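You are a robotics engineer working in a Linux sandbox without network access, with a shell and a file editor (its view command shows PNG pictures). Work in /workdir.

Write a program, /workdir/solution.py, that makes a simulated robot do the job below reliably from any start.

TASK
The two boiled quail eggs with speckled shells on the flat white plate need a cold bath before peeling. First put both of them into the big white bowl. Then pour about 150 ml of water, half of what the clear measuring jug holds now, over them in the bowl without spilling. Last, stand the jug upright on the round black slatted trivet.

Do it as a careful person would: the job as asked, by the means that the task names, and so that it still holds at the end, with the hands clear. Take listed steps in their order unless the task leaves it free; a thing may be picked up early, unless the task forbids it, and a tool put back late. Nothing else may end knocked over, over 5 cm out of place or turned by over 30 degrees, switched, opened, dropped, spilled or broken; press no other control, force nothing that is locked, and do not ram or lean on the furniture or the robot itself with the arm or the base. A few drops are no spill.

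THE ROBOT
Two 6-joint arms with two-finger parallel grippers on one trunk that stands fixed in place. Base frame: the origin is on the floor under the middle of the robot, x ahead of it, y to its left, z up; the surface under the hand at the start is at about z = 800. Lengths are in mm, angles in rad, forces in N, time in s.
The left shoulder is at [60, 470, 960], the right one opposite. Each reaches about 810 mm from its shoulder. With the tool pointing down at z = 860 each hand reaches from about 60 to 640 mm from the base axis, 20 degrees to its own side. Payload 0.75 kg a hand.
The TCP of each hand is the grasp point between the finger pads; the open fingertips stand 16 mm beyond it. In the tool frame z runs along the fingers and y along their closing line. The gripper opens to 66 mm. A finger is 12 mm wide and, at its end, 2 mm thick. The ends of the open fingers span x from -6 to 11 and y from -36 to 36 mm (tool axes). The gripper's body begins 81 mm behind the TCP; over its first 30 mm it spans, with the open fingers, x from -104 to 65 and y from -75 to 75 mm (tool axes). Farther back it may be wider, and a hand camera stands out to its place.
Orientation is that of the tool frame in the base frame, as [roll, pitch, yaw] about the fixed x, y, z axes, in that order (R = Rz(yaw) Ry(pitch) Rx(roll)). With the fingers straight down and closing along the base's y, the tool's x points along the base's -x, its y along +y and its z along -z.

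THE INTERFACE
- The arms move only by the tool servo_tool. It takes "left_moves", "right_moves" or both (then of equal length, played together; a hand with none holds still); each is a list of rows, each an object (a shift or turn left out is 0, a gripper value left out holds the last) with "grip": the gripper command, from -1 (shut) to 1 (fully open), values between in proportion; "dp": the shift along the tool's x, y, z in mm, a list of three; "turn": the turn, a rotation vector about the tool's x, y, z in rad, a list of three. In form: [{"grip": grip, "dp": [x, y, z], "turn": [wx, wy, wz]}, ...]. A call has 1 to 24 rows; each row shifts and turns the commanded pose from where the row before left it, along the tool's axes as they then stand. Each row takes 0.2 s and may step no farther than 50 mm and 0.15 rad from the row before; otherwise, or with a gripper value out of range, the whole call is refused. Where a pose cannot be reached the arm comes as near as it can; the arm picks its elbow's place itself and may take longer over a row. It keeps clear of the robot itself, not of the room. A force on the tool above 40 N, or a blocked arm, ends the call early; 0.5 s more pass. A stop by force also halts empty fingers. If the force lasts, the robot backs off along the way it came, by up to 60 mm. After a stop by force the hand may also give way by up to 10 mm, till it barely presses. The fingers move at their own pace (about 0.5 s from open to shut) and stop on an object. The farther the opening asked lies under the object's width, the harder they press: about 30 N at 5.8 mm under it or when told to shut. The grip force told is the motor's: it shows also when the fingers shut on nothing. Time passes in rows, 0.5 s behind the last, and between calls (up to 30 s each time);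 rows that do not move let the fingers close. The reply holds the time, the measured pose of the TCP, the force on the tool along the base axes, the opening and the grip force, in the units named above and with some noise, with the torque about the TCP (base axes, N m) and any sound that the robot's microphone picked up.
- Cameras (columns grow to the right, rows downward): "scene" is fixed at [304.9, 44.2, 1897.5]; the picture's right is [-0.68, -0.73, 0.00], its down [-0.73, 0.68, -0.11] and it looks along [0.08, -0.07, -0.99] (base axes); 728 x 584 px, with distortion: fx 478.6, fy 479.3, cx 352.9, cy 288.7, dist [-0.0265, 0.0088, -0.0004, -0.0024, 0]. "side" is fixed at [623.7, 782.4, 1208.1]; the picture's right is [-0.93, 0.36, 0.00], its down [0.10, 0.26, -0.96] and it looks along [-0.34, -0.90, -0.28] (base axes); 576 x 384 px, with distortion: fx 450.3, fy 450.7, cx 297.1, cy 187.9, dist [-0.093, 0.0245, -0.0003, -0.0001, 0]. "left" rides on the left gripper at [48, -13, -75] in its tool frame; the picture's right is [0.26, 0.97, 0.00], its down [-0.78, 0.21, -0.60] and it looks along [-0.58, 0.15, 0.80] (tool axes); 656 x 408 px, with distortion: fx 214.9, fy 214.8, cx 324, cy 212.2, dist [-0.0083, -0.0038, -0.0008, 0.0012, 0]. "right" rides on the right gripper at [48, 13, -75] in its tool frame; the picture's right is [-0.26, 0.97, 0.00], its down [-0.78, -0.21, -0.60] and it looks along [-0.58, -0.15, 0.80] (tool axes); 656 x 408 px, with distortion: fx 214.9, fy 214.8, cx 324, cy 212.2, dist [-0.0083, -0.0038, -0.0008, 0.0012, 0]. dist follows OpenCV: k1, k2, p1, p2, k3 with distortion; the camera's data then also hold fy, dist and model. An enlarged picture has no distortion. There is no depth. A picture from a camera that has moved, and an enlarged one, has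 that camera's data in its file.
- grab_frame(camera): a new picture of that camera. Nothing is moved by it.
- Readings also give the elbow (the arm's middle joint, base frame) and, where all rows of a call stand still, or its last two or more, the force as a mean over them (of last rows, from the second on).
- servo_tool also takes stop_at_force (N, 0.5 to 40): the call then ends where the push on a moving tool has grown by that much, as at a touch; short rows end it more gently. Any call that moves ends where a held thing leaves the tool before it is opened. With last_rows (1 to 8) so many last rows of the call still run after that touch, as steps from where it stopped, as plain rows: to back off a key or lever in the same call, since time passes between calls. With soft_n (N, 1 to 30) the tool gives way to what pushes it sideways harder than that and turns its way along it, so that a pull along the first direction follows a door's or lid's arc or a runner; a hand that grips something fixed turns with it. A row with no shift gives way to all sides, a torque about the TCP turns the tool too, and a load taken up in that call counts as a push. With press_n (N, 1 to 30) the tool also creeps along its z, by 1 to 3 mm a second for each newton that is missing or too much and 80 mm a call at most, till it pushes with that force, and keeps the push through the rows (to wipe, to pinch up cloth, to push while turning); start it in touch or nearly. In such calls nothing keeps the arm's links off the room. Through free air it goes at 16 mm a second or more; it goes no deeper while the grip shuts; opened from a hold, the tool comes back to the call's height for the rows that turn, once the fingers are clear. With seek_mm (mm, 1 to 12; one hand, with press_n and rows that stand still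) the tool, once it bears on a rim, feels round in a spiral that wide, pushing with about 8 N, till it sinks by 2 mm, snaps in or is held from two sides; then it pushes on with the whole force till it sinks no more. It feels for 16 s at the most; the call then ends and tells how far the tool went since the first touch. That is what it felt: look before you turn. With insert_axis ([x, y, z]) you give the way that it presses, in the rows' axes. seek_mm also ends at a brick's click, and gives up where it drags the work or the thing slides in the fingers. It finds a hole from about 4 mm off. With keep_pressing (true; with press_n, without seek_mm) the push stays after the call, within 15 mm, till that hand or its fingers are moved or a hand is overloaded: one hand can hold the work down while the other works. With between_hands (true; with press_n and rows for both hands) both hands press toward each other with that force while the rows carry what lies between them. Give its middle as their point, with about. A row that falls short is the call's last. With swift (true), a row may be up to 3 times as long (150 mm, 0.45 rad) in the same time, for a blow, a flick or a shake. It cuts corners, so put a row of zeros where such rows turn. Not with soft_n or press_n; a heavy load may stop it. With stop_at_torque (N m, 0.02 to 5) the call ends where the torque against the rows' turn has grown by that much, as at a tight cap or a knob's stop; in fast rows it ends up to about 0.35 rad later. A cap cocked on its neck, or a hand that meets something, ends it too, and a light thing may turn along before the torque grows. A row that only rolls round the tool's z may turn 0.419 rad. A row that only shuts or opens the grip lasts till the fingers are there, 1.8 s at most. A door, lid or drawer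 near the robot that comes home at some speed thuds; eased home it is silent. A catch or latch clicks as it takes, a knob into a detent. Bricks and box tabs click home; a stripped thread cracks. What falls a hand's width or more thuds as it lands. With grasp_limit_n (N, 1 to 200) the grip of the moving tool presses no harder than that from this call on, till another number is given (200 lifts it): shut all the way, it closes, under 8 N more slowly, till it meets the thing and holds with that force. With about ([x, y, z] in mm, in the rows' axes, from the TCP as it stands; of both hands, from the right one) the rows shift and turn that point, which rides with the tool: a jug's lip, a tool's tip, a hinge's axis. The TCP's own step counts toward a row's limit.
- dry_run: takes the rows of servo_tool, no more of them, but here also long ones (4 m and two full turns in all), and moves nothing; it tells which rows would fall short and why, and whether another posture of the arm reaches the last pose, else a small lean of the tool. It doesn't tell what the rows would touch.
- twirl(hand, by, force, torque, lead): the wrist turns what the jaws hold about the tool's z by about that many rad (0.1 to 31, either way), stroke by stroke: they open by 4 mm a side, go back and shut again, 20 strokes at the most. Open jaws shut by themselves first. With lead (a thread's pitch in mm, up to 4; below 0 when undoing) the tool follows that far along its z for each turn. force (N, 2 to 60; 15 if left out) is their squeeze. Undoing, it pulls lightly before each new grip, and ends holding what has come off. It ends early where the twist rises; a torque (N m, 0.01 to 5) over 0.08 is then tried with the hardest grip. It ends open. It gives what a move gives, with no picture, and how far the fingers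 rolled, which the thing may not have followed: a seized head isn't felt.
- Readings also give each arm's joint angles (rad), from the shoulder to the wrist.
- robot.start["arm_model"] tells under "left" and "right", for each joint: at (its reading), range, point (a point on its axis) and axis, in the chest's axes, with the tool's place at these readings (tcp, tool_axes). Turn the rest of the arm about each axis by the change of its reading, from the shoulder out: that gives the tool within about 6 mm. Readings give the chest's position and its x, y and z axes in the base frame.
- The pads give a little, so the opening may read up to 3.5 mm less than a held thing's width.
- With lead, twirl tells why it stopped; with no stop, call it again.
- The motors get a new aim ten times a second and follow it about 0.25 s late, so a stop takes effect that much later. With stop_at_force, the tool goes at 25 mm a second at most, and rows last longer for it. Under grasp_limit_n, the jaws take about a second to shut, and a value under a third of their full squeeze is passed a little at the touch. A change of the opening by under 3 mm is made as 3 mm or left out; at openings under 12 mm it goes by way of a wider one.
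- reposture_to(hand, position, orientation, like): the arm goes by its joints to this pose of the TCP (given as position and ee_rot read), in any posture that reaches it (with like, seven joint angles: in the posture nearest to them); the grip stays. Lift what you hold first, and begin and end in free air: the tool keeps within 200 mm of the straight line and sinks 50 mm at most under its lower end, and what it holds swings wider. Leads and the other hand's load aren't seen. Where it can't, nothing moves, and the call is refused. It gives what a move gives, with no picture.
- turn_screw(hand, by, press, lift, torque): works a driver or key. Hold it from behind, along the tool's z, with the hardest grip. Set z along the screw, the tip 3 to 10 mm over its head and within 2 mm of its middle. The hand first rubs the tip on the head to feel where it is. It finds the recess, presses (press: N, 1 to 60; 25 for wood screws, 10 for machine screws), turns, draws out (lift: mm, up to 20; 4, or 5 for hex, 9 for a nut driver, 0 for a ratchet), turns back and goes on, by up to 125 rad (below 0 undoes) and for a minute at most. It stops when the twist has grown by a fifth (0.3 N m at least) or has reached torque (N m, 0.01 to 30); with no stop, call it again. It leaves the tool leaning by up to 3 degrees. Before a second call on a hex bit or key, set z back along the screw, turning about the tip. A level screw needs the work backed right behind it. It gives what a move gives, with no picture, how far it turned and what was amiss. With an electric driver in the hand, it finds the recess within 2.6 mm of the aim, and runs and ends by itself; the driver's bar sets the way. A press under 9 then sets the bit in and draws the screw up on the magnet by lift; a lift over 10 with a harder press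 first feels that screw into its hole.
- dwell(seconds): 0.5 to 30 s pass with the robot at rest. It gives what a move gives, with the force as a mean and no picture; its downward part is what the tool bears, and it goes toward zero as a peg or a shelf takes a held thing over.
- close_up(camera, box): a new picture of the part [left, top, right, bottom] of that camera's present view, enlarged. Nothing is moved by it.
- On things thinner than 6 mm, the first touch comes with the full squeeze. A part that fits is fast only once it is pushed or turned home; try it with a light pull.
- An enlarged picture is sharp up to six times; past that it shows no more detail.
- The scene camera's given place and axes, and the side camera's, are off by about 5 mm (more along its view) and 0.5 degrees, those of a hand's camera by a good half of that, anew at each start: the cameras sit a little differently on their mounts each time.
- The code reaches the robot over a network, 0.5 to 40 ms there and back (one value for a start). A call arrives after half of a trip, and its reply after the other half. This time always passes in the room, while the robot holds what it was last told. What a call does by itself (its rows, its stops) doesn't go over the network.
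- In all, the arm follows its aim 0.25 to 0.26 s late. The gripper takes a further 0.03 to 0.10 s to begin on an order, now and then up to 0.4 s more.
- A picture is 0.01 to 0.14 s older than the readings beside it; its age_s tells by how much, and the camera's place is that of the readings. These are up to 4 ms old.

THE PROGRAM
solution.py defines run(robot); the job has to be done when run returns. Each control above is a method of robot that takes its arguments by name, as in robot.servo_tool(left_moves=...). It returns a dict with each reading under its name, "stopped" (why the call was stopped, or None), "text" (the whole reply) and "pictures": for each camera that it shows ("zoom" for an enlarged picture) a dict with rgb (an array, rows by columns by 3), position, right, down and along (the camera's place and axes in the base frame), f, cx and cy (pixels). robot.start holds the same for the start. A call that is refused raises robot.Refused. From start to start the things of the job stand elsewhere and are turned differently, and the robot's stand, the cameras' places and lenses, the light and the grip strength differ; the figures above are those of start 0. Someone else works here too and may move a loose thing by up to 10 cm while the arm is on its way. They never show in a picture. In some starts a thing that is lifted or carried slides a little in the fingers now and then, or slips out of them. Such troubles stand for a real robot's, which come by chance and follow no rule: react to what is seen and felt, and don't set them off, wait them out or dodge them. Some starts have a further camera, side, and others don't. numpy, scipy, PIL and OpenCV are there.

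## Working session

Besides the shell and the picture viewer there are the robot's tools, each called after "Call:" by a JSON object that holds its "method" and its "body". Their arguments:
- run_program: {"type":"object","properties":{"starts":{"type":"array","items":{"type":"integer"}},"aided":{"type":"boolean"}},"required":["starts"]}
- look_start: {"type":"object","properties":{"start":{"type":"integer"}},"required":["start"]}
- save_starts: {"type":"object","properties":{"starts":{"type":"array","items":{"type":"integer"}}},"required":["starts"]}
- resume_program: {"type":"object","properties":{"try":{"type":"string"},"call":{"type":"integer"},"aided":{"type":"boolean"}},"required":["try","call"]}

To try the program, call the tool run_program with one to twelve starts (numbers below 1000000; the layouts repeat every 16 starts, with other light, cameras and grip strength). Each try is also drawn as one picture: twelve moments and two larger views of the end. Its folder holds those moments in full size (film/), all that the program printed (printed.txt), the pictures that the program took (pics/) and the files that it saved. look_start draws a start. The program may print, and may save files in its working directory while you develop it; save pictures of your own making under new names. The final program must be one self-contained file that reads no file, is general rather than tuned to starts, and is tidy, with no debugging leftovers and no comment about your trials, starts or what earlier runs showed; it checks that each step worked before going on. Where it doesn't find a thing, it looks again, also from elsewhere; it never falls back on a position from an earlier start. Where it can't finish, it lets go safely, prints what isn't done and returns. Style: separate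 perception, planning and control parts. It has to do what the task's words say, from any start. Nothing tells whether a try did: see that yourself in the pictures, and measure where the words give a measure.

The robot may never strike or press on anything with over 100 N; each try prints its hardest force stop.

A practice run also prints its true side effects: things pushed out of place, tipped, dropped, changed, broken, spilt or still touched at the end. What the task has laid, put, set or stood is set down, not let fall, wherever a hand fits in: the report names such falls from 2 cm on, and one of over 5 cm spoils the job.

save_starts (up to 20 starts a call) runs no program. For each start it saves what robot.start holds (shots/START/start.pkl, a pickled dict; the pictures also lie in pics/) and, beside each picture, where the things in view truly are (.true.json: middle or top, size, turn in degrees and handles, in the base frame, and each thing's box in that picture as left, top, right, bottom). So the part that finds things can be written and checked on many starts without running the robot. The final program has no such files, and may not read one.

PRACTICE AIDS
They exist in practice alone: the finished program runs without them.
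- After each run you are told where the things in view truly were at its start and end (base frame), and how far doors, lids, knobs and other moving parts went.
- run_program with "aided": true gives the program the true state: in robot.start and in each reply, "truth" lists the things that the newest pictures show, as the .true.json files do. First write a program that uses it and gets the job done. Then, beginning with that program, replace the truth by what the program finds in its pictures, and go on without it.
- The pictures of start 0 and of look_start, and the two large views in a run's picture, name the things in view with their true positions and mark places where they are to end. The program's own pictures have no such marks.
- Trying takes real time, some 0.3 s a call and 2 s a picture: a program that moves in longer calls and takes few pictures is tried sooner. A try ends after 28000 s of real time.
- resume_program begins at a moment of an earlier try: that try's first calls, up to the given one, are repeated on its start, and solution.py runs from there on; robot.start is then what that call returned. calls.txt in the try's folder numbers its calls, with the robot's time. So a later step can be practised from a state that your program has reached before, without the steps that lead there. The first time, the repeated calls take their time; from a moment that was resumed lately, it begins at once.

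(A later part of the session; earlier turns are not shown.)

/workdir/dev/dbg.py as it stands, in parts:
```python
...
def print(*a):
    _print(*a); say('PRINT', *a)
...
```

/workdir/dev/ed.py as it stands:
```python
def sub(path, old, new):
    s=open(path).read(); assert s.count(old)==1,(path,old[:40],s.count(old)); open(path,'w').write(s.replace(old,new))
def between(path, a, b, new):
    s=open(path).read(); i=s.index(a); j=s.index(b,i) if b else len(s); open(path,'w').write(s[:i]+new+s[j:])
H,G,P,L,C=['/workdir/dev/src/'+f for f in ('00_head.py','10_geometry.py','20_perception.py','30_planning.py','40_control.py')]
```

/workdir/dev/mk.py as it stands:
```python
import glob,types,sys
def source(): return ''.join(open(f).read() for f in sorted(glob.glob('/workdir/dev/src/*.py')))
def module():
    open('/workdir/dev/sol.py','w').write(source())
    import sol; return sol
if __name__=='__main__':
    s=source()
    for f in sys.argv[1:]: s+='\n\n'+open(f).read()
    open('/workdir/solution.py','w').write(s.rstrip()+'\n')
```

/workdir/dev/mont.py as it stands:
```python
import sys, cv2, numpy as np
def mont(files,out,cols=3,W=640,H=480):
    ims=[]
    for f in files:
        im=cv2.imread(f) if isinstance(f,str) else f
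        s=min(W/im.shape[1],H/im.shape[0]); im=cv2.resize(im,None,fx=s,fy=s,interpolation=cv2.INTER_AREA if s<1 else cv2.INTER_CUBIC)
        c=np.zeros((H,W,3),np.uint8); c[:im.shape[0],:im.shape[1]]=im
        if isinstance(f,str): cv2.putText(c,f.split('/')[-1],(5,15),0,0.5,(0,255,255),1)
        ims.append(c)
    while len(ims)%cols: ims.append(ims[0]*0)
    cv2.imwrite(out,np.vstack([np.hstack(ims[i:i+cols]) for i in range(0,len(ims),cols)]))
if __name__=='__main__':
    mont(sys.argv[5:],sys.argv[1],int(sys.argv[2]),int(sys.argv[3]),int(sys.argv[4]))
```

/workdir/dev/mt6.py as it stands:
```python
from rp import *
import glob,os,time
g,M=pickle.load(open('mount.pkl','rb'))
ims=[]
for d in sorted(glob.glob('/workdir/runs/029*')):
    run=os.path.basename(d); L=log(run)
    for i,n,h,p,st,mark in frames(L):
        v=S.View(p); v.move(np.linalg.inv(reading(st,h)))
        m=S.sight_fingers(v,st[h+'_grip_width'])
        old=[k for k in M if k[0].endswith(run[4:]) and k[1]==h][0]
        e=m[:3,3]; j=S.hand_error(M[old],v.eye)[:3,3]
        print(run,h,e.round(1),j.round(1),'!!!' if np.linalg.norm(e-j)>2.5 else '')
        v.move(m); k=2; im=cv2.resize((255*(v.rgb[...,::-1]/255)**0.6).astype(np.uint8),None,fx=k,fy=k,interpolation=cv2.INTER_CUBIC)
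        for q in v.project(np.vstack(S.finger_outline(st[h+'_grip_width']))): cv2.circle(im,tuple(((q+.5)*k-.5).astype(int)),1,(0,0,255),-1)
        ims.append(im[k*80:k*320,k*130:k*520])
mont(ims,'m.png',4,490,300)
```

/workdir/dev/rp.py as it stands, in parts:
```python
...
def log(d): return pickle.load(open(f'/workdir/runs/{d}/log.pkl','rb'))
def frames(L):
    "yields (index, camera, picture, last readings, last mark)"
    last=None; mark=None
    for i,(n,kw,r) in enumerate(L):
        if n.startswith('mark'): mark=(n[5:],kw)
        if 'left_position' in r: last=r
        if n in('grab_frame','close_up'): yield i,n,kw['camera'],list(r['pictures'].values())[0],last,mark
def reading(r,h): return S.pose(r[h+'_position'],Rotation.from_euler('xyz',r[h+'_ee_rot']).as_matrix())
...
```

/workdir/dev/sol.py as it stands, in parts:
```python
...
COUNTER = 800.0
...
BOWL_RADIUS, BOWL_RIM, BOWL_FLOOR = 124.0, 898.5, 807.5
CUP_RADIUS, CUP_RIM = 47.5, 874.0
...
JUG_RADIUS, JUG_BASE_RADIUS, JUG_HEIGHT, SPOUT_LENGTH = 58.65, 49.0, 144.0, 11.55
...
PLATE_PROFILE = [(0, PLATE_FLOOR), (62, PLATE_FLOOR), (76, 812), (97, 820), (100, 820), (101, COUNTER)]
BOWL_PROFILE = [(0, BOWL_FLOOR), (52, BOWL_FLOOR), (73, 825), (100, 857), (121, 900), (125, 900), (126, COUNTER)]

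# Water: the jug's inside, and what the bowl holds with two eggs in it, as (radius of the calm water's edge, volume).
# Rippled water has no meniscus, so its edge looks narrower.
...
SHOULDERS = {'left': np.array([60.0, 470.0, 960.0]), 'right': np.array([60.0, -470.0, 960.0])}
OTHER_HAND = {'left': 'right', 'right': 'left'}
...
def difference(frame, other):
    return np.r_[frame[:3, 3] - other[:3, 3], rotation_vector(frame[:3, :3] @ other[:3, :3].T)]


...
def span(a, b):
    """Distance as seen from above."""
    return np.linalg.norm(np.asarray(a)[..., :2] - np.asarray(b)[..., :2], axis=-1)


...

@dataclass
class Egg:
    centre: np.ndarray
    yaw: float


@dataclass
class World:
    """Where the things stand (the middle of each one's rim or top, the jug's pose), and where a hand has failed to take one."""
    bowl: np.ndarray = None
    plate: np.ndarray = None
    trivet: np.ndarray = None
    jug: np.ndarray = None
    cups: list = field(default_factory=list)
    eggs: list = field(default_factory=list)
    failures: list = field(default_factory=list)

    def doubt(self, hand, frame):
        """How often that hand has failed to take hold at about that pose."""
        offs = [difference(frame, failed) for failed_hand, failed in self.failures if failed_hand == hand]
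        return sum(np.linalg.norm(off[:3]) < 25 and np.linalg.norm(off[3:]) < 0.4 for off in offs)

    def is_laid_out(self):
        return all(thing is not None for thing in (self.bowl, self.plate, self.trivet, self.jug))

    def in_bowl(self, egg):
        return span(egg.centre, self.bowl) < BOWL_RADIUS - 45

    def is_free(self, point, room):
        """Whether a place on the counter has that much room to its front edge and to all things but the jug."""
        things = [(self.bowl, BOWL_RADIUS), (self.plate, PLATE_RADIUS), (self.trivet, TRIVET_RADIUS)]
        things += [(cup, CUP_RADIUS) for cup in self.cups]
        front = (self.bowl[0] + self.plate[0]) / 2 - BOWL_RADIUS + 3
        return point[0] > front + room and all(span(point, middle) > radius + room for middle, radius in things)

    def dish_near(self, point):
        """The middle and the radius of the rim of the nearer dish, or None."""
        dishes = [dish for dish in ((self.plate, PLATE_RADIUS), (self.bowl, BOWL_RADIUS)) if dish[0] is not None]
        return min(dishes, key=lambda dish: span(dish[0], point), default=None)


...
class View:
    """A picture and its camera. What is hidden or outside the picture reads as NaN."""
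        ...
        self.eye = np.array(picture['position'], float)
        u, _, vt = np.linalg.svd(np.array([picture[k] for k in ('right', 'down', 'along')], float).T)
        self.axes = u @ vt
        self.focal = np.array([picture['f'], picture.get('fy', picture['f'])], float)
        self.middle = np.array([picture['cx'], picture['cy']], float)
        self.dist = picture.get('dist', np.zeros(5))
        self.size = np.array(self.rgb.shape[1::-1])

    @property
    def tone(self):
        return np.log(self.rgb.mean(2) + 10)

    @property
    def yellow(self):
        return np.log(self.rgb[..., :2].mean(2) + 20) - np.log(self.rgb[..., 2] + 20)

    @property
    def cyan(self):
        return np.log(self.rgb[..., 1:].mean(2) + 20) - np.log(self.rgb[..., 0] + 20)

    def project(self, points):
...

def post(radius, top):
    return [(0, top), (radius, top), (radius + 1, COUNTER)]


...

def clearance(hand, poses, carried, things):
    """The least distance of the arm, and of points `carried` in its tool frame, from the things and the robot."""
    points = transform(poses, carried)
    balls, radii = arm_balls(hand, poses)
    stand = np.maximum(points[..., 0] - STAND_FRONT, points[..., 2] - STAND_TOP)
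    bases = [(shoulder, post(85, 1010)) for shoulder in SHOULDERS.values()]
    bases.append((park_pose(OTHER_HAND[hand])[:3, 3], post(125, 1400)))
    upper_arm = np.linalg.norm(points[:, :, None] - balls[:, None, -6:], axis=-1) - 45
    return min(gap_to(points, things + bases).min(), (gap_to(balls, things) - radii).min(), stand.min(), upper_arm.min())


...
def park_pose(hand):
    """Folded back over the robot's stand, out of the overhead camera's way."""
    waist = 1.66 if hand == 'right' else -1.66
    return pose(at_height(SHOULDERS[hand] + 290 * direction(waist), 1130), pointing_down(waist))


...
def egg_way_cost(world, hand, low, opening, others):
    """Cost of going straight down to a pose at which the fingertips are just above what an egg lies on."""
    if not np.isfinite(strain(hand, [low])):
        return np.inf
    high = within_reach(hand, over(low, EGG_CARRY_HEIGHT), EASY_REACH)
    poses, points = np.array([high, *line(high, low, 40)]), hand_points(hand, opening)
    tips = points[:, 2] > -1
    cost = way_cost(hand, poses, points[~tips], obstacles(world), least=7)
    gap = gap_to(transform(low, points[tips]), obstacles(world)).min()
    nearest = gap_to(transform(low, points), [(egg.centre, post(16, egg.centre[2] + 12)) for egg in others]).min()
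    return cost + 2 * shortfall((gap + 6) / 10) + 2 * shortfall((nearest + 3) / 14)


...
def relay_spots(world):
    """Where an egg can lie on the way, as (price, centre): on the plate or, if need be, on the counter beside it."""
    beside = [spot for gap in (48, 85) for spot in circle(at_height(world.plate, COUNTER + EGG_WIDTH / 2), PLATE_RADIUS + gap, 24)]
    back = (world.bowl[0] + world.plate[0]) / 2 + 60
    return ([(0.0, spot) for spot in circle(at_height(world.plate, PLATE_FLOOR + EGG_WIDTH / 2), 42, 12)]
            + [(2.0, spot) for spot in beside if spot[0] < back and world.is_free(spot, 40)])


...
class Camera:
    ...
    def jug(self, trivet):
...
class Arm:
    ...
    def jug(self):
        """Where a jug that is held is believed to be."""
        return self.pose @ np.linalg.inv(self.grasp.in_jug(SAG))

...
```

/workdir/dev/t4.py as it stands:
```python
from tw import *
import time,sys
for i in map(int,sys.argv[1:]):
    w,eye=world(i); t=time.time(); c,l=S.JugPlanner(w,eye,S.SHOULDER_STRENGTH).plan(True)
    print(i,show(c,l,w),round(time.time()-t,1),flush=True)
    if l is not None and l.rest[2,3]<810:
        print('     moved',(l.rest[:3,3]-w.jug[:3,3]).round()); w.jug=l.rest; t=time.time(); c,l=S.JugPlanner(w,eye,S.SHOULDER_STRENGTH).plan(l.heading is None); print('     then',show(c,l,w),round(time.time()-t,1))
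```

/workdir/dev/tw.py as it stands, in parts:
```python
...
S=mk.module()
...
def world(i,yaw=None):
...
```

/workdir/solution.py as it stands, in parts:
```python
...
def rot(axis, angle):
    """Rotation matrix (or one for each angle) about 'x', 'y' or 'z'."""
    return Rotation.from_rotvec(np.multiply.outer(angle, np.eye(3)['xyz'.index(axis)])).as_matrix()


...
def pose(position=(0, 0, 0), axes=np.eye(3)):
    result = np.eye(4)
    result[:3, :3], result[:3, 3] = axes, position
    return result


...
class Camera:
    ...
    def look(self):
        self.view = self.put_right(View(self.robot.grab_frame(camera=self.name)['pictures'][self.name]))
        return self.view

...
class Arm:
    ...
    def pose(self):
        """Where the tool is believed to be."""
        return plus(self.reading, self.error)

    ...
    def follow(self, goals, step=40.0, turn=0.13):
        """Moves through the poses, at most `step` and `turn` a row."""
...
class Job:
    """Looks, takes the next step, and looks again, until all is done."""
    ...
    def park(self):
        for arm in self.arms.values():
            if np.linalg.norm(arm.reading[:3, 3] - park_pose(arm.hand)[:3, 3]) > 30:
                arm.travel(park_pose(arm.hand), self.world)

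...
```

```bash
cd /workdir/dev; python t4.py $(seq 0 15) > a.txt & python - <<'E'
import time; time.sleep(3)
from ed import *
sub(H,'''# Water: the jug's inside''','''# The sink unit and the stove as blocks: the middle of each from midway between the dishes, its half width and its top.
FITTINGS = [((293, -835, 0), 300, 862), ((516, 428, 0), 356, 915)]

# Water: the jug's inside''')
sub(G,'''    def in_bowl(self, egg):''','''    @property
    def middle(self):
        return (self.bowl + self.plate) / 2

    def in_bowl(self, egg):''')
sub(G,'''        front = (self.bowl[0] + self.plate[0]) / 2 - BOWL_RADIUS + 3
        return point[0] > front + room and all(span(point, middle) > radius + room for middle, radius in things)''','''        front = self.middle[0] - BOWL_RADIUS + 3
        return point[0] > front + room and all(span(point, axis) > radius + room for axis, radius in things)''')
sub(L,'''    back = (world.bowl[0] + world.plate[0]) / 2 + 60
''','')
sub(L,'''if spot[0] < back and''','''if spot[0] < world.middle[0] + 60 and''')
between(L,'def post(radius','def clearance','''@dataclass
class Solid:
    """A thing that is round or square as seen from above, with its outline as (distance from the axis, height)."""
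    axis: np.ndarray
    profile: list
    square: bool = False


def post(axis, radius, top, square=False):
    return Solid(axis, [(0, top), (radius, top), (radius + 1, COUNTER)], square)


def obstacles(world, with_jug=True):
    things = [Solid(world.bowl, BOWL_PROFILE), Solid(world.plate, PLATE_PROFILE)]
    things += [post(cup, CUP_RADIUS + 1, CUP_RIM + 2) for cup in world.cups]
    if world.bowl is not None and world.plate is not None:
        things += [post(world.middle + place, half, top, square=True) for place, half, top in FITTINGS]
    if with_jug and world.jug is not None:
        foot, top = world.jug[:3, 3], world.jug[2, 3] + JUG_HEIGHT
        things += [post(foot, JUG_RADIUS + SPOUT_LENGTH, top), post(foot - 82 * world.jug[:3, 0], 22, top - 8)]
    return [thing for thing in things if thing.axis is not None]


def gap_to(points, things):
    """For each point, the distance to the nearest of the things; below zero inside one."""
    gap = np.full(points.shape[:-1], np.inf)
    for thing in things:
        corners = np.array(thing.profile, float)
        radius = abs(points - thing.axis)[..., :2].max(-1) if thing.square else span(points, thing.axis)
        near = (radius < corners[-1, 0] + 80) & (points[..., 2] < corners[:, 1].max() + 80)
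        flat = np.stack([radius[near], points[..., 2][near]], -1)[:, None]
        start, edge = corners[:-1], np.diff(corners, axis=0)
        along = np.clip(((flat - start) * edge).sum(-1) / (edge * edge).sum(-1), 0, 1)
        distance = np.linalg.norm(flat - start - along[..., None] * edge, axis=-1).min(-1)
        inside = flat[:, 0, 1] < np.interp(flat[:, 0, 0], *corners.T, right=-np.inf)
        gap[near] = np.minimum(gap[near], np.where(inside, -distance, distance))
    return gap


''')
sub(L,'''    bases = [(shoulder, post(85, 1010)) for shoulder in SHOULDERS.values()]
    bases.append((park_pose(OTHER_HAND[hand])[:3, 3], post(125, 1400)))''','''    bases = [post(shoulder, 85, 1010) for shoulder in SHOULDERS.values()]
    bases.append(post(park_pose(OTHER_HAND[hand])[:3, 3], 125, 1400))''')
sub(L,'''[(egg.centre, post(16, egg.centre[2] + 12)) for egg in others]''','''[post(egg.centre, 16, egg.centre[2] + 12) for egg in others]''')
E
python t4.py $(seq 0 15) > b.txt; wait; cat a.txt; echo; cat b.txt
```

```text
0 cost 1.95 right side 1 pitch 0.87 skew 0.0 flip True pour 15 restyaw -20 off 0 h 935.0 0.5
1 cost 5.53 right side 1 pitch 0.87 skew 0.0 flip False pour None restyaw 0 off 339 h 935.0 28.5
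     moved [-41.  73.   0.]
     then cost 2.05 left side -1 pitch 0.87 skew 0.0 flip False pour -15 restyaw 70 off 0 h 873.0 1.4
2 cost 2.38 right side -1 pitch 0.87 skew 0.0 flip False pour 75 restyaw 80 off 0 h 935.0 0.7
3 cost 1.50 right side 1 pitch 0.87 skew 0.0 flip False pour -30 restyaw -10 off 0 h 873.0 1.1
4 cost 1.48 right side -1 pitch 0.87 skew 0.0 flip False pour 90 restyaw 60 off 0 h 935.0 1.0
5 cost 6.82 right side -1 pitch 0.87 skew 0.0 flip False pour 135 restyaw 30 off 362 h 935.0 20.8
     moved [ 3. 60.  0.]
     then cost 2.01 left side -1 pitch 1.08 skew 0.0 flip False pour None restyaw 0 off 0 h 935.0 1.3
6 cost 1.33 right side 1 pitch 0.87 skew 0.0 flip False pour 15 restyaw -30 off 0 h 935.0 3.7
7 cost 1.12 right side 1 pitch 0.87 skew 0.0 flip False pour -30 restyaw 20 off 0 h 935.0 1.9
8 cost 1.13 right side -1 pitch 0.87 skew 0.0 flip False pour 75 restyaw 60 off 0 h 935.0 2.8
9 cost 3.69 right side 1 pitch 0.96 skew 0.12 flip False pour 15 restyaw 0 off 0 h 873.0 6.2
10 cost 1.54 right side -1 pitch 0.87 skew 0.0 flip False pour 75 restyaw 70 off 0 h 935.0 1.3
11 cost 1.61 right side 1 pitch 0.87 skew 0.0 flip False pour -30 restyaw 0 off 0 h 935.0 2.5
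12 cost 3.21 right side 1 pitch 1.08 skew 0.12 flip False pour 30 restyaw -10 off 0 h 935.0 2.0
13 cost 5.08 right side 1 pitch 0.87 skew 0.0 flip False pour None restyaw 0 off 384 h 935.0 22.9
     moved [ 7. 98.  0.]
     then cost 1.82 left side -1 pitch 0.87 skew 0.0 flip False pour -15 restyaw 30 off 0 h 873.0 0.5
14 cost 0.71 right side -1 pitch 0.96 skew 0.0 flip False pour 90 restyaw 90 off 0 h 935.0 1.7
15 cost 0.64 right side -1 pitch 0.96 skew 0.0 flip False pour 105 restyaw 90 off 0 h 935.0 2.2

0 cost 1.95 right side 1 pitch 0.87 skew 0.0 flip True pour 15 restyaw -20 off 0 h 935.0 0.5
1 cost 5.53 right side 1 pitch 0.87 skew 0.0 flip False pour None restyaw 0 off 339 h 935.0 31.0
     moved [-41.  73.   0.]
     then cost 2.05 left side -1 pitch 0.87 skew 0.0 flip False pour -15 restyaw 70 off 0 h 873.0 1.5
2 cost 2.38 right side -1 pitch 0.87 skew 0.0 flip False pour 75 restyaw 80 off 0 h 935.0 0.6
3 cost 1.50 right side 1 pitch 0.87 skew 0.0 flip False pour -30 restyaw -10 off 0 h 873.0 1.1
4 cost 1.83 right side -1 pitch 0.87 skew 0.0 flip False pour 90 restyaw 60 off 0 h 935.0 1.1
5 cost 6.82 right side -1 pitch 0.87 skew 0.0 flip False pour 135 restyaw 30 off 362 h 935.0 22.4
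     moved [ 3. 60.  0.]
     then cost 2.01 left side -1 pitch 1.08 skew 0.0 flip False pour None restyaw 0 off 0 h 935.0 1.4
6 cost 1.33 right side 1 pitch 0.87 skew 0.0 flip False pour 15 restyaw -30 off 0 h 935.0 2.2
7 cost 1.12 right side 1 pitch 0.87 skew 0.0 flip False pour -30 restyaw 20 off 0 h 935.0 2.0
8 cost 1.13 right side -1 pitch 0.87 skew 0.0 flip False pour 75 restyaw 60 off 0 h 935.0 1.8
9 cost 3.69 right side 1 pitch 0.96 skew 0.12 flip False pour 15 restyaw 0 off 0 h 873.0 6.5
10 cost 2.68 right side -1 pitch 0.96 skew 0.0 flip False pour 75 restyaw 60 off 0 h 935.0 2.2
11 cost 1.61 right side 1 pitch 0.87 skew 0.0 flip False pour -30 restyaw 0 off 0 h 935.0 3.1
12 cost 3.21 right side 1 pitch 1.08 skew 0.12 flip False pour 30 restyaw -10 off 0 h 935.0 2.3
13 cost 5.08 right side 1 pitch 0.87 skew 0.0 flip False pour None restyaw 0 off 384 h 935.0 27.4
     moved [ 7. 98.  0.]
     then cost 1.82 left side -1 pitch 0.87 skew 0.0 flip False pour -15 restyaw 30 off 0 h 873.0 0.8
14 cost 0.71 right side -1 pitch 0.96 skew 0.0 flip False pour 90 restyaw 90 off 0 h 935.0 1.4
15 cost 0.64 right side -1 pitch 0.96 skew 0.0 flip False pour 105 restyaw 90 off 0 h 935.0 1.6
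```

```bash
cd /workdir/dev; cat > xm.py <<'E'
def _run(robot):
    job = Job(robot)
    job.park()
    for a in job.arms.values():
        for roll in (0.6, 1.2):
            a.follow([park_pose(a.hand) @ pose(axes=rot('z', roll * (-1 if a.hand == 'right' else 1)))])
            a.camera.look()
        a.follow([park_pose(a.hand)])
E
python - <<'E'
import mk
s=mk.source()+'\n\n'+open('dbg.py').read()+'\n'+open('xm.py').read()
open('/workdir/solution.py','w').write(s)
E
```

```text
(no output)
```

Call:
{"method": "run_program", "body": {"starts": [37,44,56,34,42,63,57,55], "aided": true}}

```text
start 37: the program ran to its end; ended at 19 s after 12 calls; force stops 0; side effects: none; picture: runs/030_start37/film.png
truly, at the start (base frame, mm): quail egg middle [428.0, 355.0, 819.0], turned -76.0 degrees; serving bowl middle [370.0, 110.0, 850.0], turned -90.0 degrees; quail egg middle [358.0, 334.0, 819.0], turned 119.0 degrees; measuring jug middle [370.0, -164.0, 872.0], turned -13.0 degrees; trivet middle [659.0, 102.0, 809.0], turned 95.0 degrees; side plate middle [380.0, 350.0, 810.0], turned -90.0 degrees; right burner knob middle [539.0, 482.0, 851.0], turned to 0.0 degrees (shut 0.0, open 160.0); cup of peas middle [530.0, -190.0, 838.0], turned -90.0 degrees
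truly, at the end (base frame, mm): quail egg middle [428.0, 355.0, 819.0], turned -76.0 degrees; serving bowl middle [370.0, 110.0, 850.0], turned -90.0 degrees; quail egg middle [358.0, 334.0, 819.0], turned 119.0 degrees; measuring jug middle [370.0, -164.0, 872.0], turned -13.0 degrees; trivet middle [659.0, 102.0, 809.0], turned 95.0 degrees
truly, parts that move: right burner knob turns from 0 (shut) to 160 (open) degrees: 0 at the start, 0 to 0 on the way, 0 at the end

start 44: the program ran to its end; ended at 19 s after 12 calls; force stops 0; side effects: none; picture: runs/030_start44/film.png
truly, at the start (base frame, mm): quail egg middle [426.0, 300.0, 819.0], turned -48.0 degrees; serving bowl middle [370.0, 60.0, 850.0], turned -90.0 degrees; quail egg middle [359.0, 248.0, 819.0], turned 82.0 degrees; measuring jug middle [341.0, -177.0, 872.0], turned 157.0 degrees; trivet middle [631.0, 22.0, 809.0], turned 84.0 degrees; side plate middle [380.0, 300.0, 810.0], turned -90.0 degrees; right burner knob middle [539.0, 432.0, 851.0], turned to 0.0 degrees (shut 0.0, open 160.0); cup of peas middle [530.0, -240.0, 838.0], turned -90.0 degrees
truly, at the end (base frame, mm): quail egg middle [426.0, 300.0, 819.0], turned -48.0 degrees; serving bowl middle [370.0, 60.0, 850.0], turned -90.0 degrees; quail egg middle [359.0, 248.0, 819.0], turned 82.0 degrees; measuring jug middle [341.0, -177.0, 872.0], turned 157.0 degrees; trivet middle [631.0, 22.0, 809.0], turned 84.0 degrees
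truly, parts that move: right burner knob turns from 0 (shut) to 160 (open) degrees: 0 at the start, 0 to 0 on the way, 0 at the end

start 56: the program ran to its end; ended at 18 s after 12 calls; force stops 0; side effects: none; picture: runs/030_start56/film.png
truly, at the start (base frame, mm): quail egg middle [422.0, 126.0, 819.0], turned -101.0 degrees; serving bowl middle [370.0, -140.0, 850.0], turned -90.0 degrees; quail egg middle [372.0, 114.0, 819.0], turned -139.0 degrees; measuring jug middle [337.0, -433.0, 872.0], turned -20.0 degrees; trivet middle [692.0, -216.0, 809.0], turned -4.0 degrees; side plate middle [380.0, 100.0, 810.0], turned -90.0 degrees; right burner knob middle [539.0, 232.0, 851.0], turned to 0.0 degrees (shut 0.0, open 160.0)
truly, at the end (base frame, mm): quail egg middle [422.0, 126.0, 819.0], turned -101.0 degrees; serving bowl middle [370.0, -140.0, 850.0], turned -90.0 degrees; quail egg middle [372.0, 114.0, 819.0], turned -139.0 degrees; measuring jug middle [337.0, -433.0, 872.0], turned -20.0 degrees; trivet middle [692.0, -216.0, 809.0], turned -4.0 degrees
truly, parts that move: right burner knob turns from 0 (shut) to 160 (open) degrees: 0 at the start, 0 to 0 on the way, 0 at the end

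start 34: the program ran to its end; ended at 21 s after 13 calls; force stops 0; side effects: none; picture: runs/030_start34/film.png
truly, at the start (base frame, mm): quail egg middle [407.0, 80.0, 819.0], turned 60.0 degrees; serving bowl middle [370.0, -140.0, 850.0], turned -90.0 degrees; quail egg middle [343.0, 127.0, 819.0], turned -122.0 degrees; measuring jug middle [338.0, -384.0, 872.0], turned -104.0 degrees; trivet middle [638.0, -173.0, 809.0], turned -49.0 degrees; left burner knob middle [539.0, 600.0, 851.0], turned to 0.0 degrees (shut 0.0, open 160.0)
truly, at the end (base frame, mm): quail egg middle [407.0, 80.0, 819.0], turned 60.0 degrees; serving bowl middle [370.0, -140.0, 850.0], turned -90.0 degrees; quail egg middle [343.0, 127.0, 819.0], turned -122.0 degrees; measuring jug middle [338.0, -384.0, 872.0], turned -104.0 degrees; trivet middle [638.0, -173.0, 809.0], turned -49.0 degrees
truly, parts that move: left burner knob turns from 0 (shut) to 160 (open) degrees: 0 at the start, 0 to 0 on the way, 0 at the end

start 42: the program ran to its end; ended at 22 s after 13 calls; force stops 0; side effects: none; picture: runs/030_start42/film.png
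truly, at the start (base frame, mm): quail egg middle [363.0, 50.0, 819.0], turned -19.0 degrees; serving bowl middle [370.0, -140.0, 850.0], turned -90.0 degrees; quail egg middle [381.0, 140.0, 819.0], turned 51.0 degrees; measuring jug middle [370.0, -455.0, 872.0], turned -91.0 degrees; trivet middle [694.0, -188.0, 809.0], turned -65.0 degrees; left burner knob middle [539.0, 600.0, 851.0], turned to 0.0 degrees (shut 0.0, open 160.0); cup of peas middle [530.0, -440.0, 838.0], turned -90.0 degrees; skimmer middle [735.0, 513.0, 1042.0], turned -121.0 degrees; right burner knob middle [539.0, 232.0, 851.0], turned to 0.0 degrees (shut 0.0, open 160.0); aluminium pot middle [765.0, 600.0, 984.0], turned -90.0 degrees; cup of sweetcorn middle [655.0, -485.0, 838.0], turned -90.0 degrees; gas stove middle [736.0, 410.0, 855.0], turned -90.0 degrees; quail egg middle [794.0, 577.0, 979.0], turned -166.0 degrees; quail egg middle [776.0, 647.0, 985.0], turned 58.0 degrees; quail egg middle [786.0, 620.0, 975.0], turned -61.0 degrees; pan support middle [765.0, 587.0, 910.0], turned -90.0 degrees
truly, at the end (base frame, mm): quail egg middle [363.0, 50.0, 819.0], turned -19.0 degrees; serving bowl middle [370.0, -140.0, 850.0], turned -90.0 degrees; quail egg middle [381.0, 140.0, 819.0], turned 51.0 degrees; measuring jug middle [370.0, -455.0, 872.0], turned -91.0 degrees; trivet middle [694.0, -188.0, 809.0], turned -65.0 degrees
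truly, parts that move: left burner knob turns from 0 (shut) to 160 (open) degrees: 0 at the start, 0 to 0 on the way, 0 at the end; right burner knob turns from 0 (shut) to 160 (open) degrees: 0 at the start, 0 to 0 on the way, 0 at the end

start 63: the program ran to its end; ended at 21 s after 12 calls; force stops 0; side effects: none; picture: runs/030_start63/film.png
truly, at the start (base frame, mm): quail egg middle [415.0, 275.0, 819.0], turned -144.0 degrees; serving bowl middle [370.0, 10.0, 850.0], turned -90.0 degrees; quail egg middle [358.0, 301.0, 819.0], turned 112.0 degrees; measuring jug middle [365.0, -242.0, 872.0], turned -146.0 degrees; trivet middle [628.0, -37.0, 809.0], turned -7.0 degrees; side plate middle [380.0, 250.0, 810.0], turned -90.0 degrees; cup of peas middle [530.0, -290.0, 838.0], turned -90.0 degrees
truly, at the end (base frame, mm): quail egg middle [415.0, 275.0, 819.0], turned -144.0 degrees; serving bowl middle [370.0, 10.0, 850.0], turned -90.0 degrees; quail egg middle [358.0, 301.0, 819.0], turned 112.0 degrees; measuring jug middle [365.0, -242.0, 872.0], turned -146.0 degrees; trivet middle [628.0, -37.0, 809.0], turned -7.0 degrees

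start 57: the program ran to its end; ended at 19 s after 12 calls; force stops 0; side effects: none; picture: runs/030_start57/film.png
truly, at the start (base frame, mm): quail egg middle [325.0, 271.0, 819.0], turned -81.0 degrees; serving bowl middle [370.0, 60.0, 850.0], turned -90.0 degrees; quail egg middle [394.0, 243.0, 819.0], turned 32.0 degrees; measuring jug middle [362.0, -239.0, 872.0], turned 149.0 degrees; trivet middle [620.0, 20.0, 809.0], turned 0.0 degrees; side plate middle [380.0, 300.0, 810.0], turned -90.0 degrees; cup of peas middle [530.0, -240.0, 838.0], turned -90.0 degrees; right burner knob middle [539.0, 432.0, 851.0], turned to 0.0 degrees (shut 0.0, open 160.0)
truly, at the end (base frame, mm): quail egg middle [325.0, 271.0, 819.0], turned -81.0 degrees; serving bowl middle [370.0, 60.0, 850.0], turned -90.0 degrees; quail egg middle [394.0, 243.0, 819.0], turned 32.0 degrees; measuring jug middle [362.0, -239.0, 872.0], turned 149.0 degrees; trivet middle [620.0, 20.0, 809.0], turned 0.0 degrees
truly, parts that move: right burner knob turns from 0 (shut) to 160 (open) degrees: 0 at the start, 0 to 0 on the way, 0 at the end

start 55: the program ran to its end; ended at 21 s after 12 calls; force stops 0; side effects: none; picture: runs/030_start55/film.png
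truly, at the start (base frame, mm): quail egg middle [379.0, 195.0, 819.0], turned -173.0 degrees; serving bowl middle [370.0, -40.0, 850.0], turned -90.0 degrees; quail egg middle [327.0, 177.0, 819.0], turned -141.0 degrees; measuring jug middle [336.0, -295.0, 872.0], turned 100.0 degrees; trivet middle [598.0, -108.0, 809.0], turned -1.0 degrees; side plate middle [380.0, 200.0, 810.0], turned -90.0 degrees; right burner knob middle [539.0, 332.0, 851.0], turned to 0.0 degrees (shut 0.0, open 160.0); cup of peas middle [530.0, -340.0, 838.0], turned -90.0 degrees
truly, at the end (base frame, mm): quail egg middle [379.0, 195.0, 819.0], turned -173.0 degrees; serving bowl middle [370.0, -40.0, 850.0], turned -90.0 degrees; quail egg middle [327.0, 177.0, 819.0], turned -141.0 degrees; measuring jug middle [336.0, -295.0, 872.0], turned 100.0 degrees; trivet middle [598.0, -108.0, 809.0], turned -1.0 degrees
truly, parts that move: right burner knob turns from 0 (shut) to 160 (open) degrees: 0 at the start, 0 to 0 on the way, 0 at the end
```

```bash
cd /workdir/dev; sed -i 's/029\*/030*/; s/mont(ims,.m.png.,4,490,300)/mont(ims,"m.png",4,400,245)/' mt6.py; python mt6.py
```

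```text
030_start34 left [-1.4 -3.4 -2.3] [-1.   0.   2.4] !!!
030_start34 left [-1.7 -3.3 -1.5] [-1.   0.   2.4] !!!
030_start34 right [ 2.1 -1.5 -0.1] [ 3.6 -1.5 -2.3] !!!
030_start34 right [ 2.1 -2.   0.1] [ 3.6 -1.5 -2.3] !!!
030_start37 left [-7.9 -1.4  8.9] [-1.6  1.4 -2. ] !!!
030_start37 left [-3.   1.2 -2.3] [-1.6  1.4 -2. ] 
030_start37 right [-0.6 -1.2  4.8] [-0.2 -1.9  5.3] 
030_start37 right [-1.  -1.4  5.1] [-0.2 -1.9  5.3] 
030_start42 left [-1.4  4.6  4. ] [ 2.7  1.6 -2.6] !!!
030_start42 left [-1.7  4.1  4.2] [ 2.7  1.6 -2.6] !!!
030_start42 right [-3.5 -0.6  7.1] [-4.2  0.3  9.9] !!!
030_start42 right [-3.1 -0.5  7.1] [-4.2  0.3  9.9] !!!
030_start44 left [-2.3  1.4  2.4] [-3.6  0.6  2.3] 
030_start44 left [-1.6  1.1  2. ] [-3.6  0.6  2.3] 
030_start44 right [ 2.7  0.3 -0.9] [ 1.2 -0.7 -1. ] 
030_start44 right [ 2.4  0.7 -0.5] [ 1.2 -0.7 -1. ] 
030_start55 left [-1.9  0.1 -3.5] [ 0.1  1.6 -5.5] !!!
030_start55 left [-2.4  0.1 -2.7] [ 0.1  1.6 -5.5] !!!
030_start55 right [-1.6 -1.1  2.9] [ 0.4 -0.8  2.9] 
030_start55 right [-1.5 -1.6  3.1] [ 0.4 -0.8  2.9] 
030_start56 left [ 5.  -1.8 -5.8] [ 3.1 -1.  -6.3] 
030_start56 left [ 4.8 -2.6 -5. ] [ 3.1 -1.  -6.3] !!!
030_start56 right [-1.3 -3.7 -3.7] [-1.4 -2.5 -4.5] 
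030_start56 right [-0.6 -3.3 -3.3] [-1.4 -2.5 -4.5] 
030_start57 left [-4.8 -0.1  5.5] [-2.   4.7 -4. ] !!!
030_start57 left [-0.9  1.8 -5.5] [-2.   4.7 -4. ] !!!
030_start57 right [-6.9 -0.5  4.4] [-6.8  0.6  2.5] 
030_start57 right [-6.4 -0.5  4.6] [-6.8  0.6  2.5] 
030_start63 left [-4.8 -0.6 -3.7] [-4.4 -1.2 -4.1] 
030_start63 left [-4.1 -1.1 -3. ] [-4.4 -1.2 -4.1] 
030_start63 right [ 4.8 -1.8 -1.6] [ 3.  -1.9 -1.5] 
030_start63 right [ 4.3 -1.3 -1.3] [ 3.  -1.9 -1.5] 
```

View /workdir/dev/m.png

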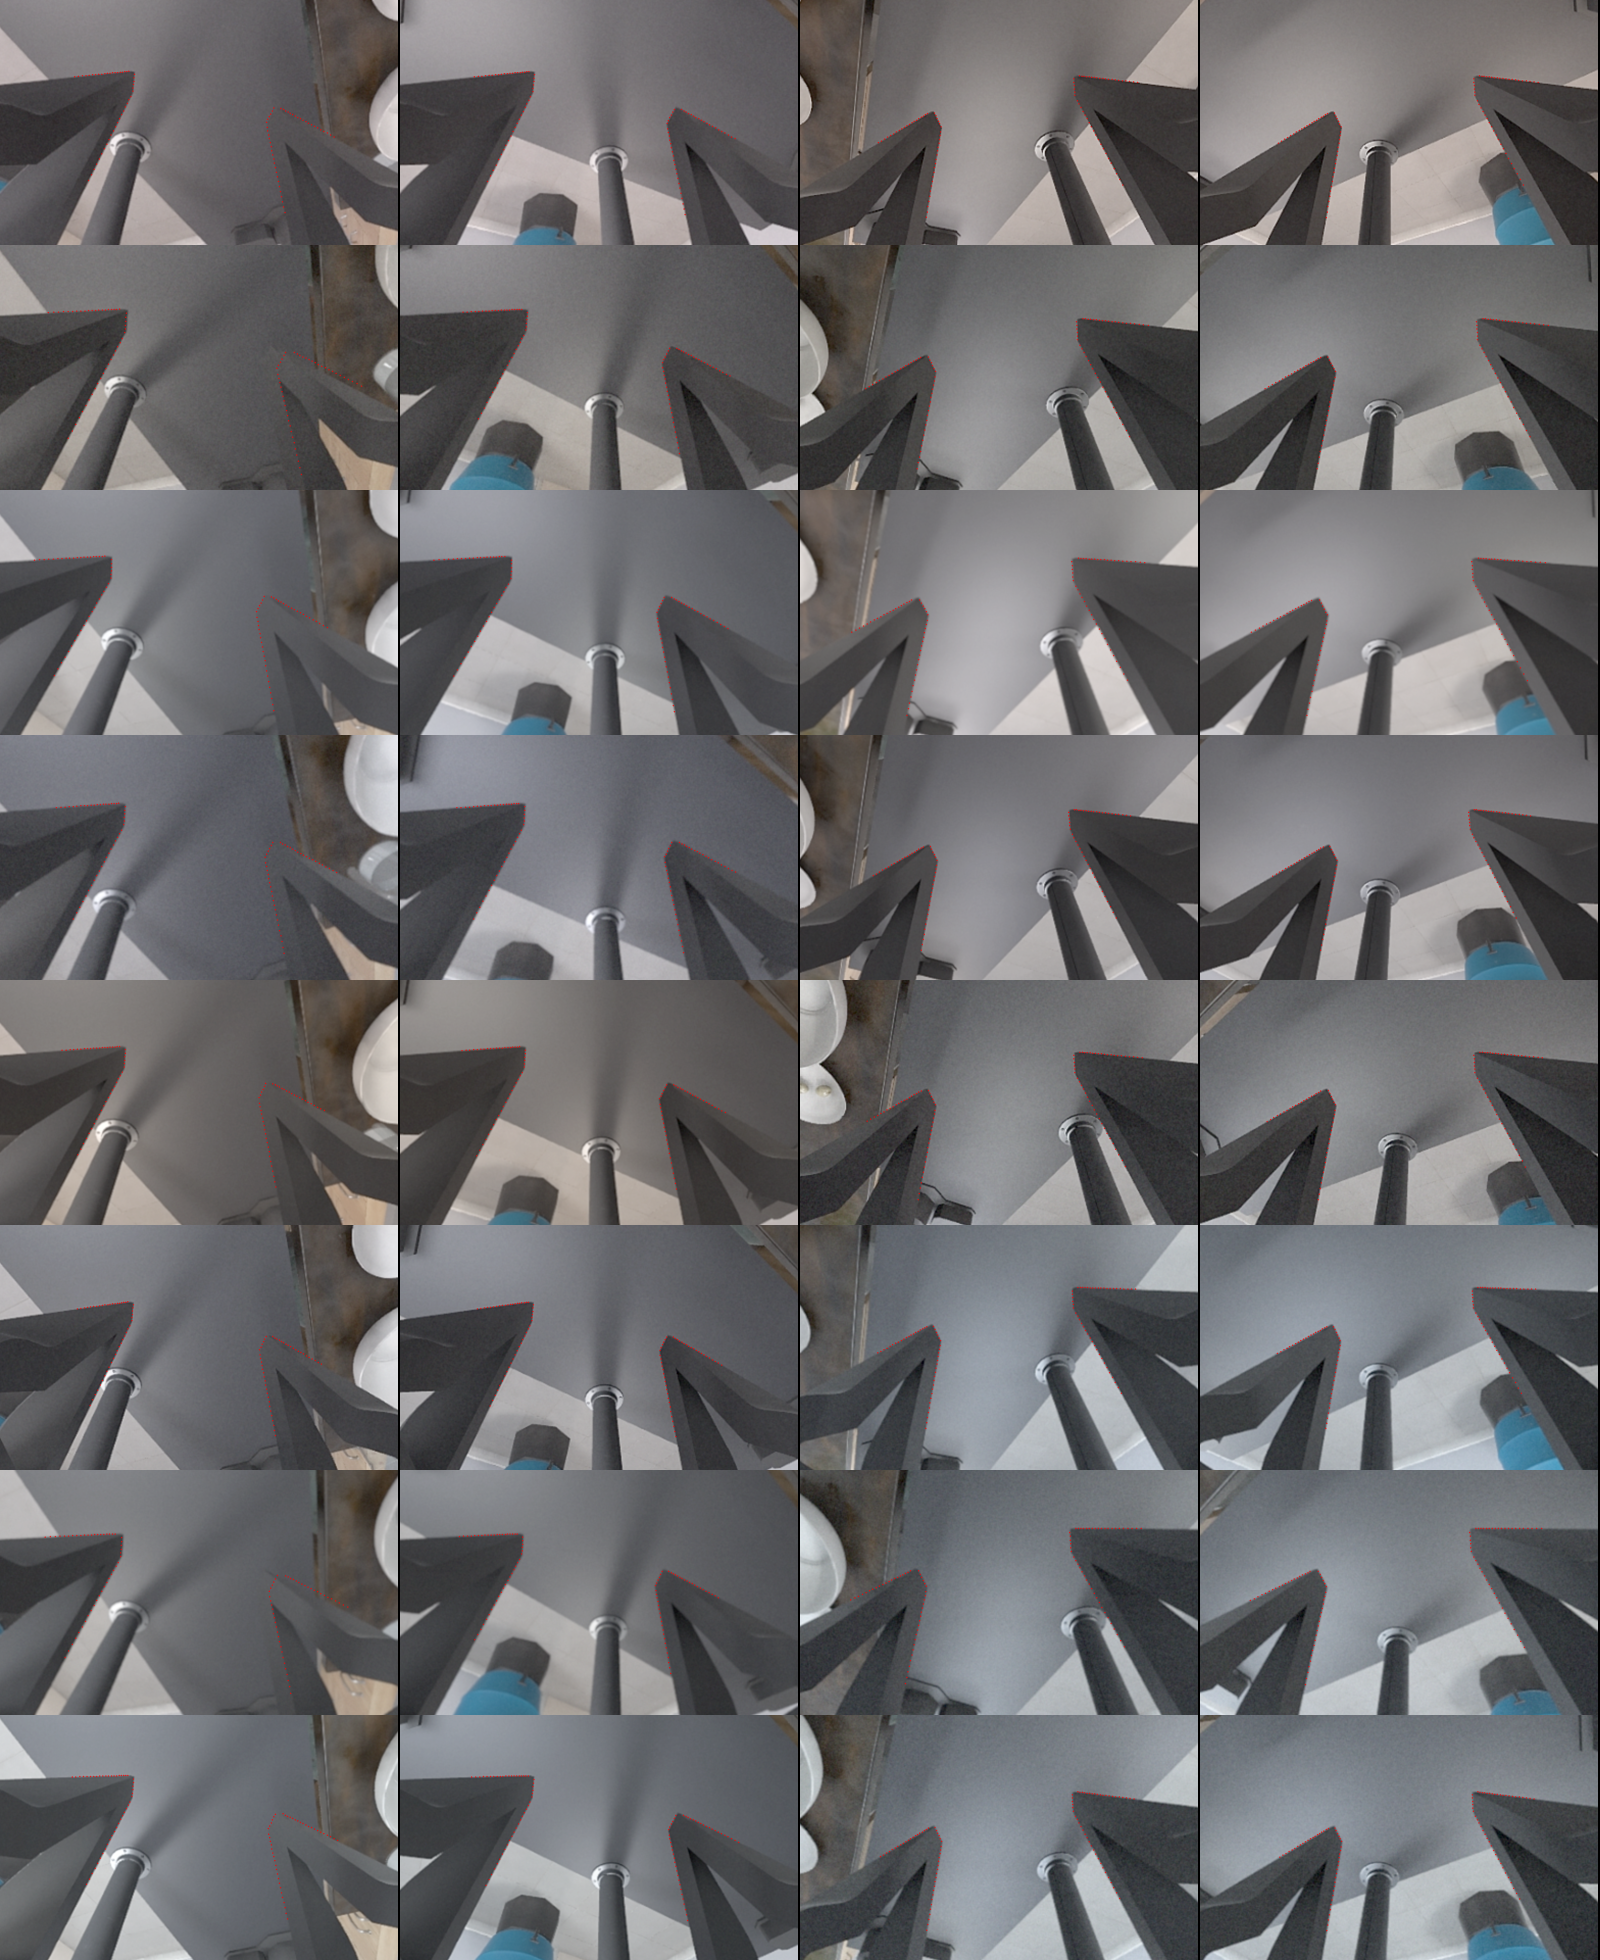

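```bash
cd /workdir/dev; cat > mt7.py <<'E'
from rp import *
import glob,os
out=[]
for d in sorted(glob.glob('/workdir/runs/023*')+glob.glob('/workdir/runs/030*')):
    run=os.path.basename(d); L=log(run); st=L[0][2]
    seat={h:np.linalg.inv(reading(st,h))@S.pose(S.View(st['pictures'][h]).eye,S.View(st['pictures'][h]).axes) for h in ('left','right')}
    s=[]
    for i,n,h,p,r,mark in frames(L):
        if h in seat and n=='grab_frame' and len(s)<10:
            v=S.View(p); T=S.pose(v.eye,v.axes)@np.linalg.inv(seat[h]); dd=S.difference(T,reading(r,h))
            s.append(f'{h[0]}{dd[:3].round(1)}')
    print(run[4:],*s)
print(seat)
E
python mt7.py
```

```text
start48 l[ 0.2  1.6 -0.1] l[ 0.2  1.9 -0.2] l[-1.1  0.3  0.1] l[-1.3  1.3 -0.4] l[-1.7  1.5 -0.4] l[-0.5  0.4 -0. ] r[-0.8 -0.1  0.3] r[-1.   0.   0.5]
start49 l[ 0.5  2.1 -0. ] l[0.5 1.7 0.2] l[-1.4  0.2  0.1] l[-0.9  2.  -0.3] l[-1.4  1.8 -0.1] l[-1.4  0.1 -0.3] r[1.7 0.5 0.3] r[1.4 0.2 0.5] r[1.2 2.2 0.6] r[0.9 2.  0.6]
start50 l[-0.2 -1.3  0.2] l[-0.2 -1.5  0.3] l[ 0.8  1.4 -0.4] r[ 0.2 -0.1 -0.3] r[ 0.1 -0.3  0.1] r[-0.2 -0.4  0.5] r[-0.2  0.1  0.8] r[-0.2 -0.   0.7]
start51 l[ 0.1  1.1 -0. ] l[-0.2  1.  -0.5] l[-0.2  0.8 -0.4] l[ 0.3  2.  -0.2] l[ 0.1  2.  -0.2] l[0.  1.1 0.1] r[ 1.3 -0.5 -0.4] r[ 0.8 -0.6 -0.1]
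start52 l[-0.2 -0.1 -0. ] l[-0.4 -0.3  0.1] l[-1.7 -0.4  0.7] l[-1.9  1.3  0.3] l[-2.1  1.2 -0.3] l[-1.2 -0.7  0. ] r[1.3 0.1 1. ] r[1.1 0.3 0.9]
start53 l[ 1.8  1.8 -0.2] l[ 1.6  1.9 -0.1] l[-0.7  0.4  0.3] l[-1.1  1.1  0.2] l[-0.9  1.3 -0.1] l[-1.1  1.2 -0.2] r[ 1.1  1.3 -0.2] r[ 0.8  1.3 -0.1] l[-0.9  0.9 -0.3] l[-1.2  0.7 -0.3]
start54 l[ 0.2 -0.4 -0.2] l[ 0.  -0.5 -0.2] l[-0.6  0.5 -0.8] r[1.1 0.1 0.1] r[ 0.8  0.3 -0.2] r[ 0.2 -0.3  0.1] r[1.  0.5 0.3] r[1.2 0.4 0.2]
start55 l[ 3.4 -0.4 -0.2] l[ 3.2 -0.4 -0.7] l[ 1.   0.6 -0.8] l[ 0.2 -1.5 -0.5] l[ 0.2 -1.3 -0.2] l[ 1.1  0.8 -0.6] r[ 1.3  0.2 -0.1] r[1.  0.  0.3]
start56 r[-0.   1.  -0.1] r[-0.1  0.9  0.1] r[-0.9  0.3  0.1] l[ 0.3 -2.2 -0.3] l[ 0.3 -2.1 -0. ] l[-1.8  0.1 -0. ] r[-0.5  0.8  0.2] r[-0.7  0.8 -0.2] r[-1.1  0.1 -0. ] r[ 0.1  0.3 -0.1]
start57 l[ 1.2 -1.8 -0.2] l[ 1.4 -1.5 -0.1] l[ 1.1 -0.8  0.3] l[ 1.3 -2.6  0.2] l[ 1.4 -2.5  0.1] l[ 1.6 -1.7  0.2] r[ 0.7 -0.5  0.2] r[ 0.6 -0.3  0.1]
start58 l[ 0.9 -1.3  0.2] l[ 0.5 -1.4  0.2] l[ 0.2  0.9 -0.6] r[ 0.9  0.1 -0.1] r[ 0.8  0.1 -0.5] r[ 0.2 -0.5  0.2] r[ 1.4 -0.3  0.2] r[1.3 0.1 0.3] r[1.2 0.3 0.2] r[ 0.5 -0.   0.1]
start63 l[-2.2 -0.4 -0.6] l[-2.4 -0.1  0. ] l[-0.8 -1.1 -0.5] l[-1.4  1.7 -0.2] l[-1.1  1.3 -0.4] l[-1.  -1.   0.1] r[-0.2 -0.5  1.1] r[-0.3 -0.6  1. ]
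start34 l[ 2.   1.7 -0. ] l[2.8 0.5 0. ] r[ 0.6 -1.3  0. ] r[ 1.2 -1.1  0.2]
start37 l[ 0.1  1.9 -0.2] l[ 0.7  1.9 -0.4] r[ 0.8  0.1 -0.2] r[0.9 0.2 0. ]
start42 l[ 0.2 -2.9 -0.2] l[-1.1 -2.8 -0.4] r[-2.1  0.1 -0. ] r[-2.1 -0.9 -0.1]
start44 l[-2.1 -0.4  0.4] l[-2.3  0.4  0.4] r[-0.2  1.7  0.3] r[-0.8  1.6  0.6]
start55 l[ 2.7  0.9 -0.3] l[ 3.2 -0.5 -0.2] r[ 0.6 -1.8 -0.3] r[ 1.2 -1.6 -0.3]
start56 l[-0.5 -2.5 -0.2] l[-1.4 -2.4  0.1] r[-1.8 -0.3 -0.1] r[-1.9 -0.8  0.2]
start57 l[ 1.  -2.9 -0.1] l[-0.  -3.1 -0.1] r[-1.7 -0.6 -0.1] r[-1.5 -1.4 -0.2]
start63 l[-2.1 -0.5 -0. ] l[-2.6  0.2  0.1] r[-1.   1.3  0.3] r[-1.1  0.8  0.5]
{'left': array([[  0.26,  -0.78,  -0.58,  50.04],
       [  0.97,   0.21,   0.15, -12.59],
       [  0.  ,  -0.6 ,   0.8 , -73.91],
       [  0.  ,   0.  ,   0.  ,   1.  ]]), 'right': array([[ -0.26,  -0.78,  -0.58,  48.68],
       [  0.97,  -0.21,  -0.15,  13.18],
       [  0.  ,  -0.6 ,   0.8 , -75.6 ],
       [  0.  ,   0.  ,   0.  ,   1.  ]])}
```

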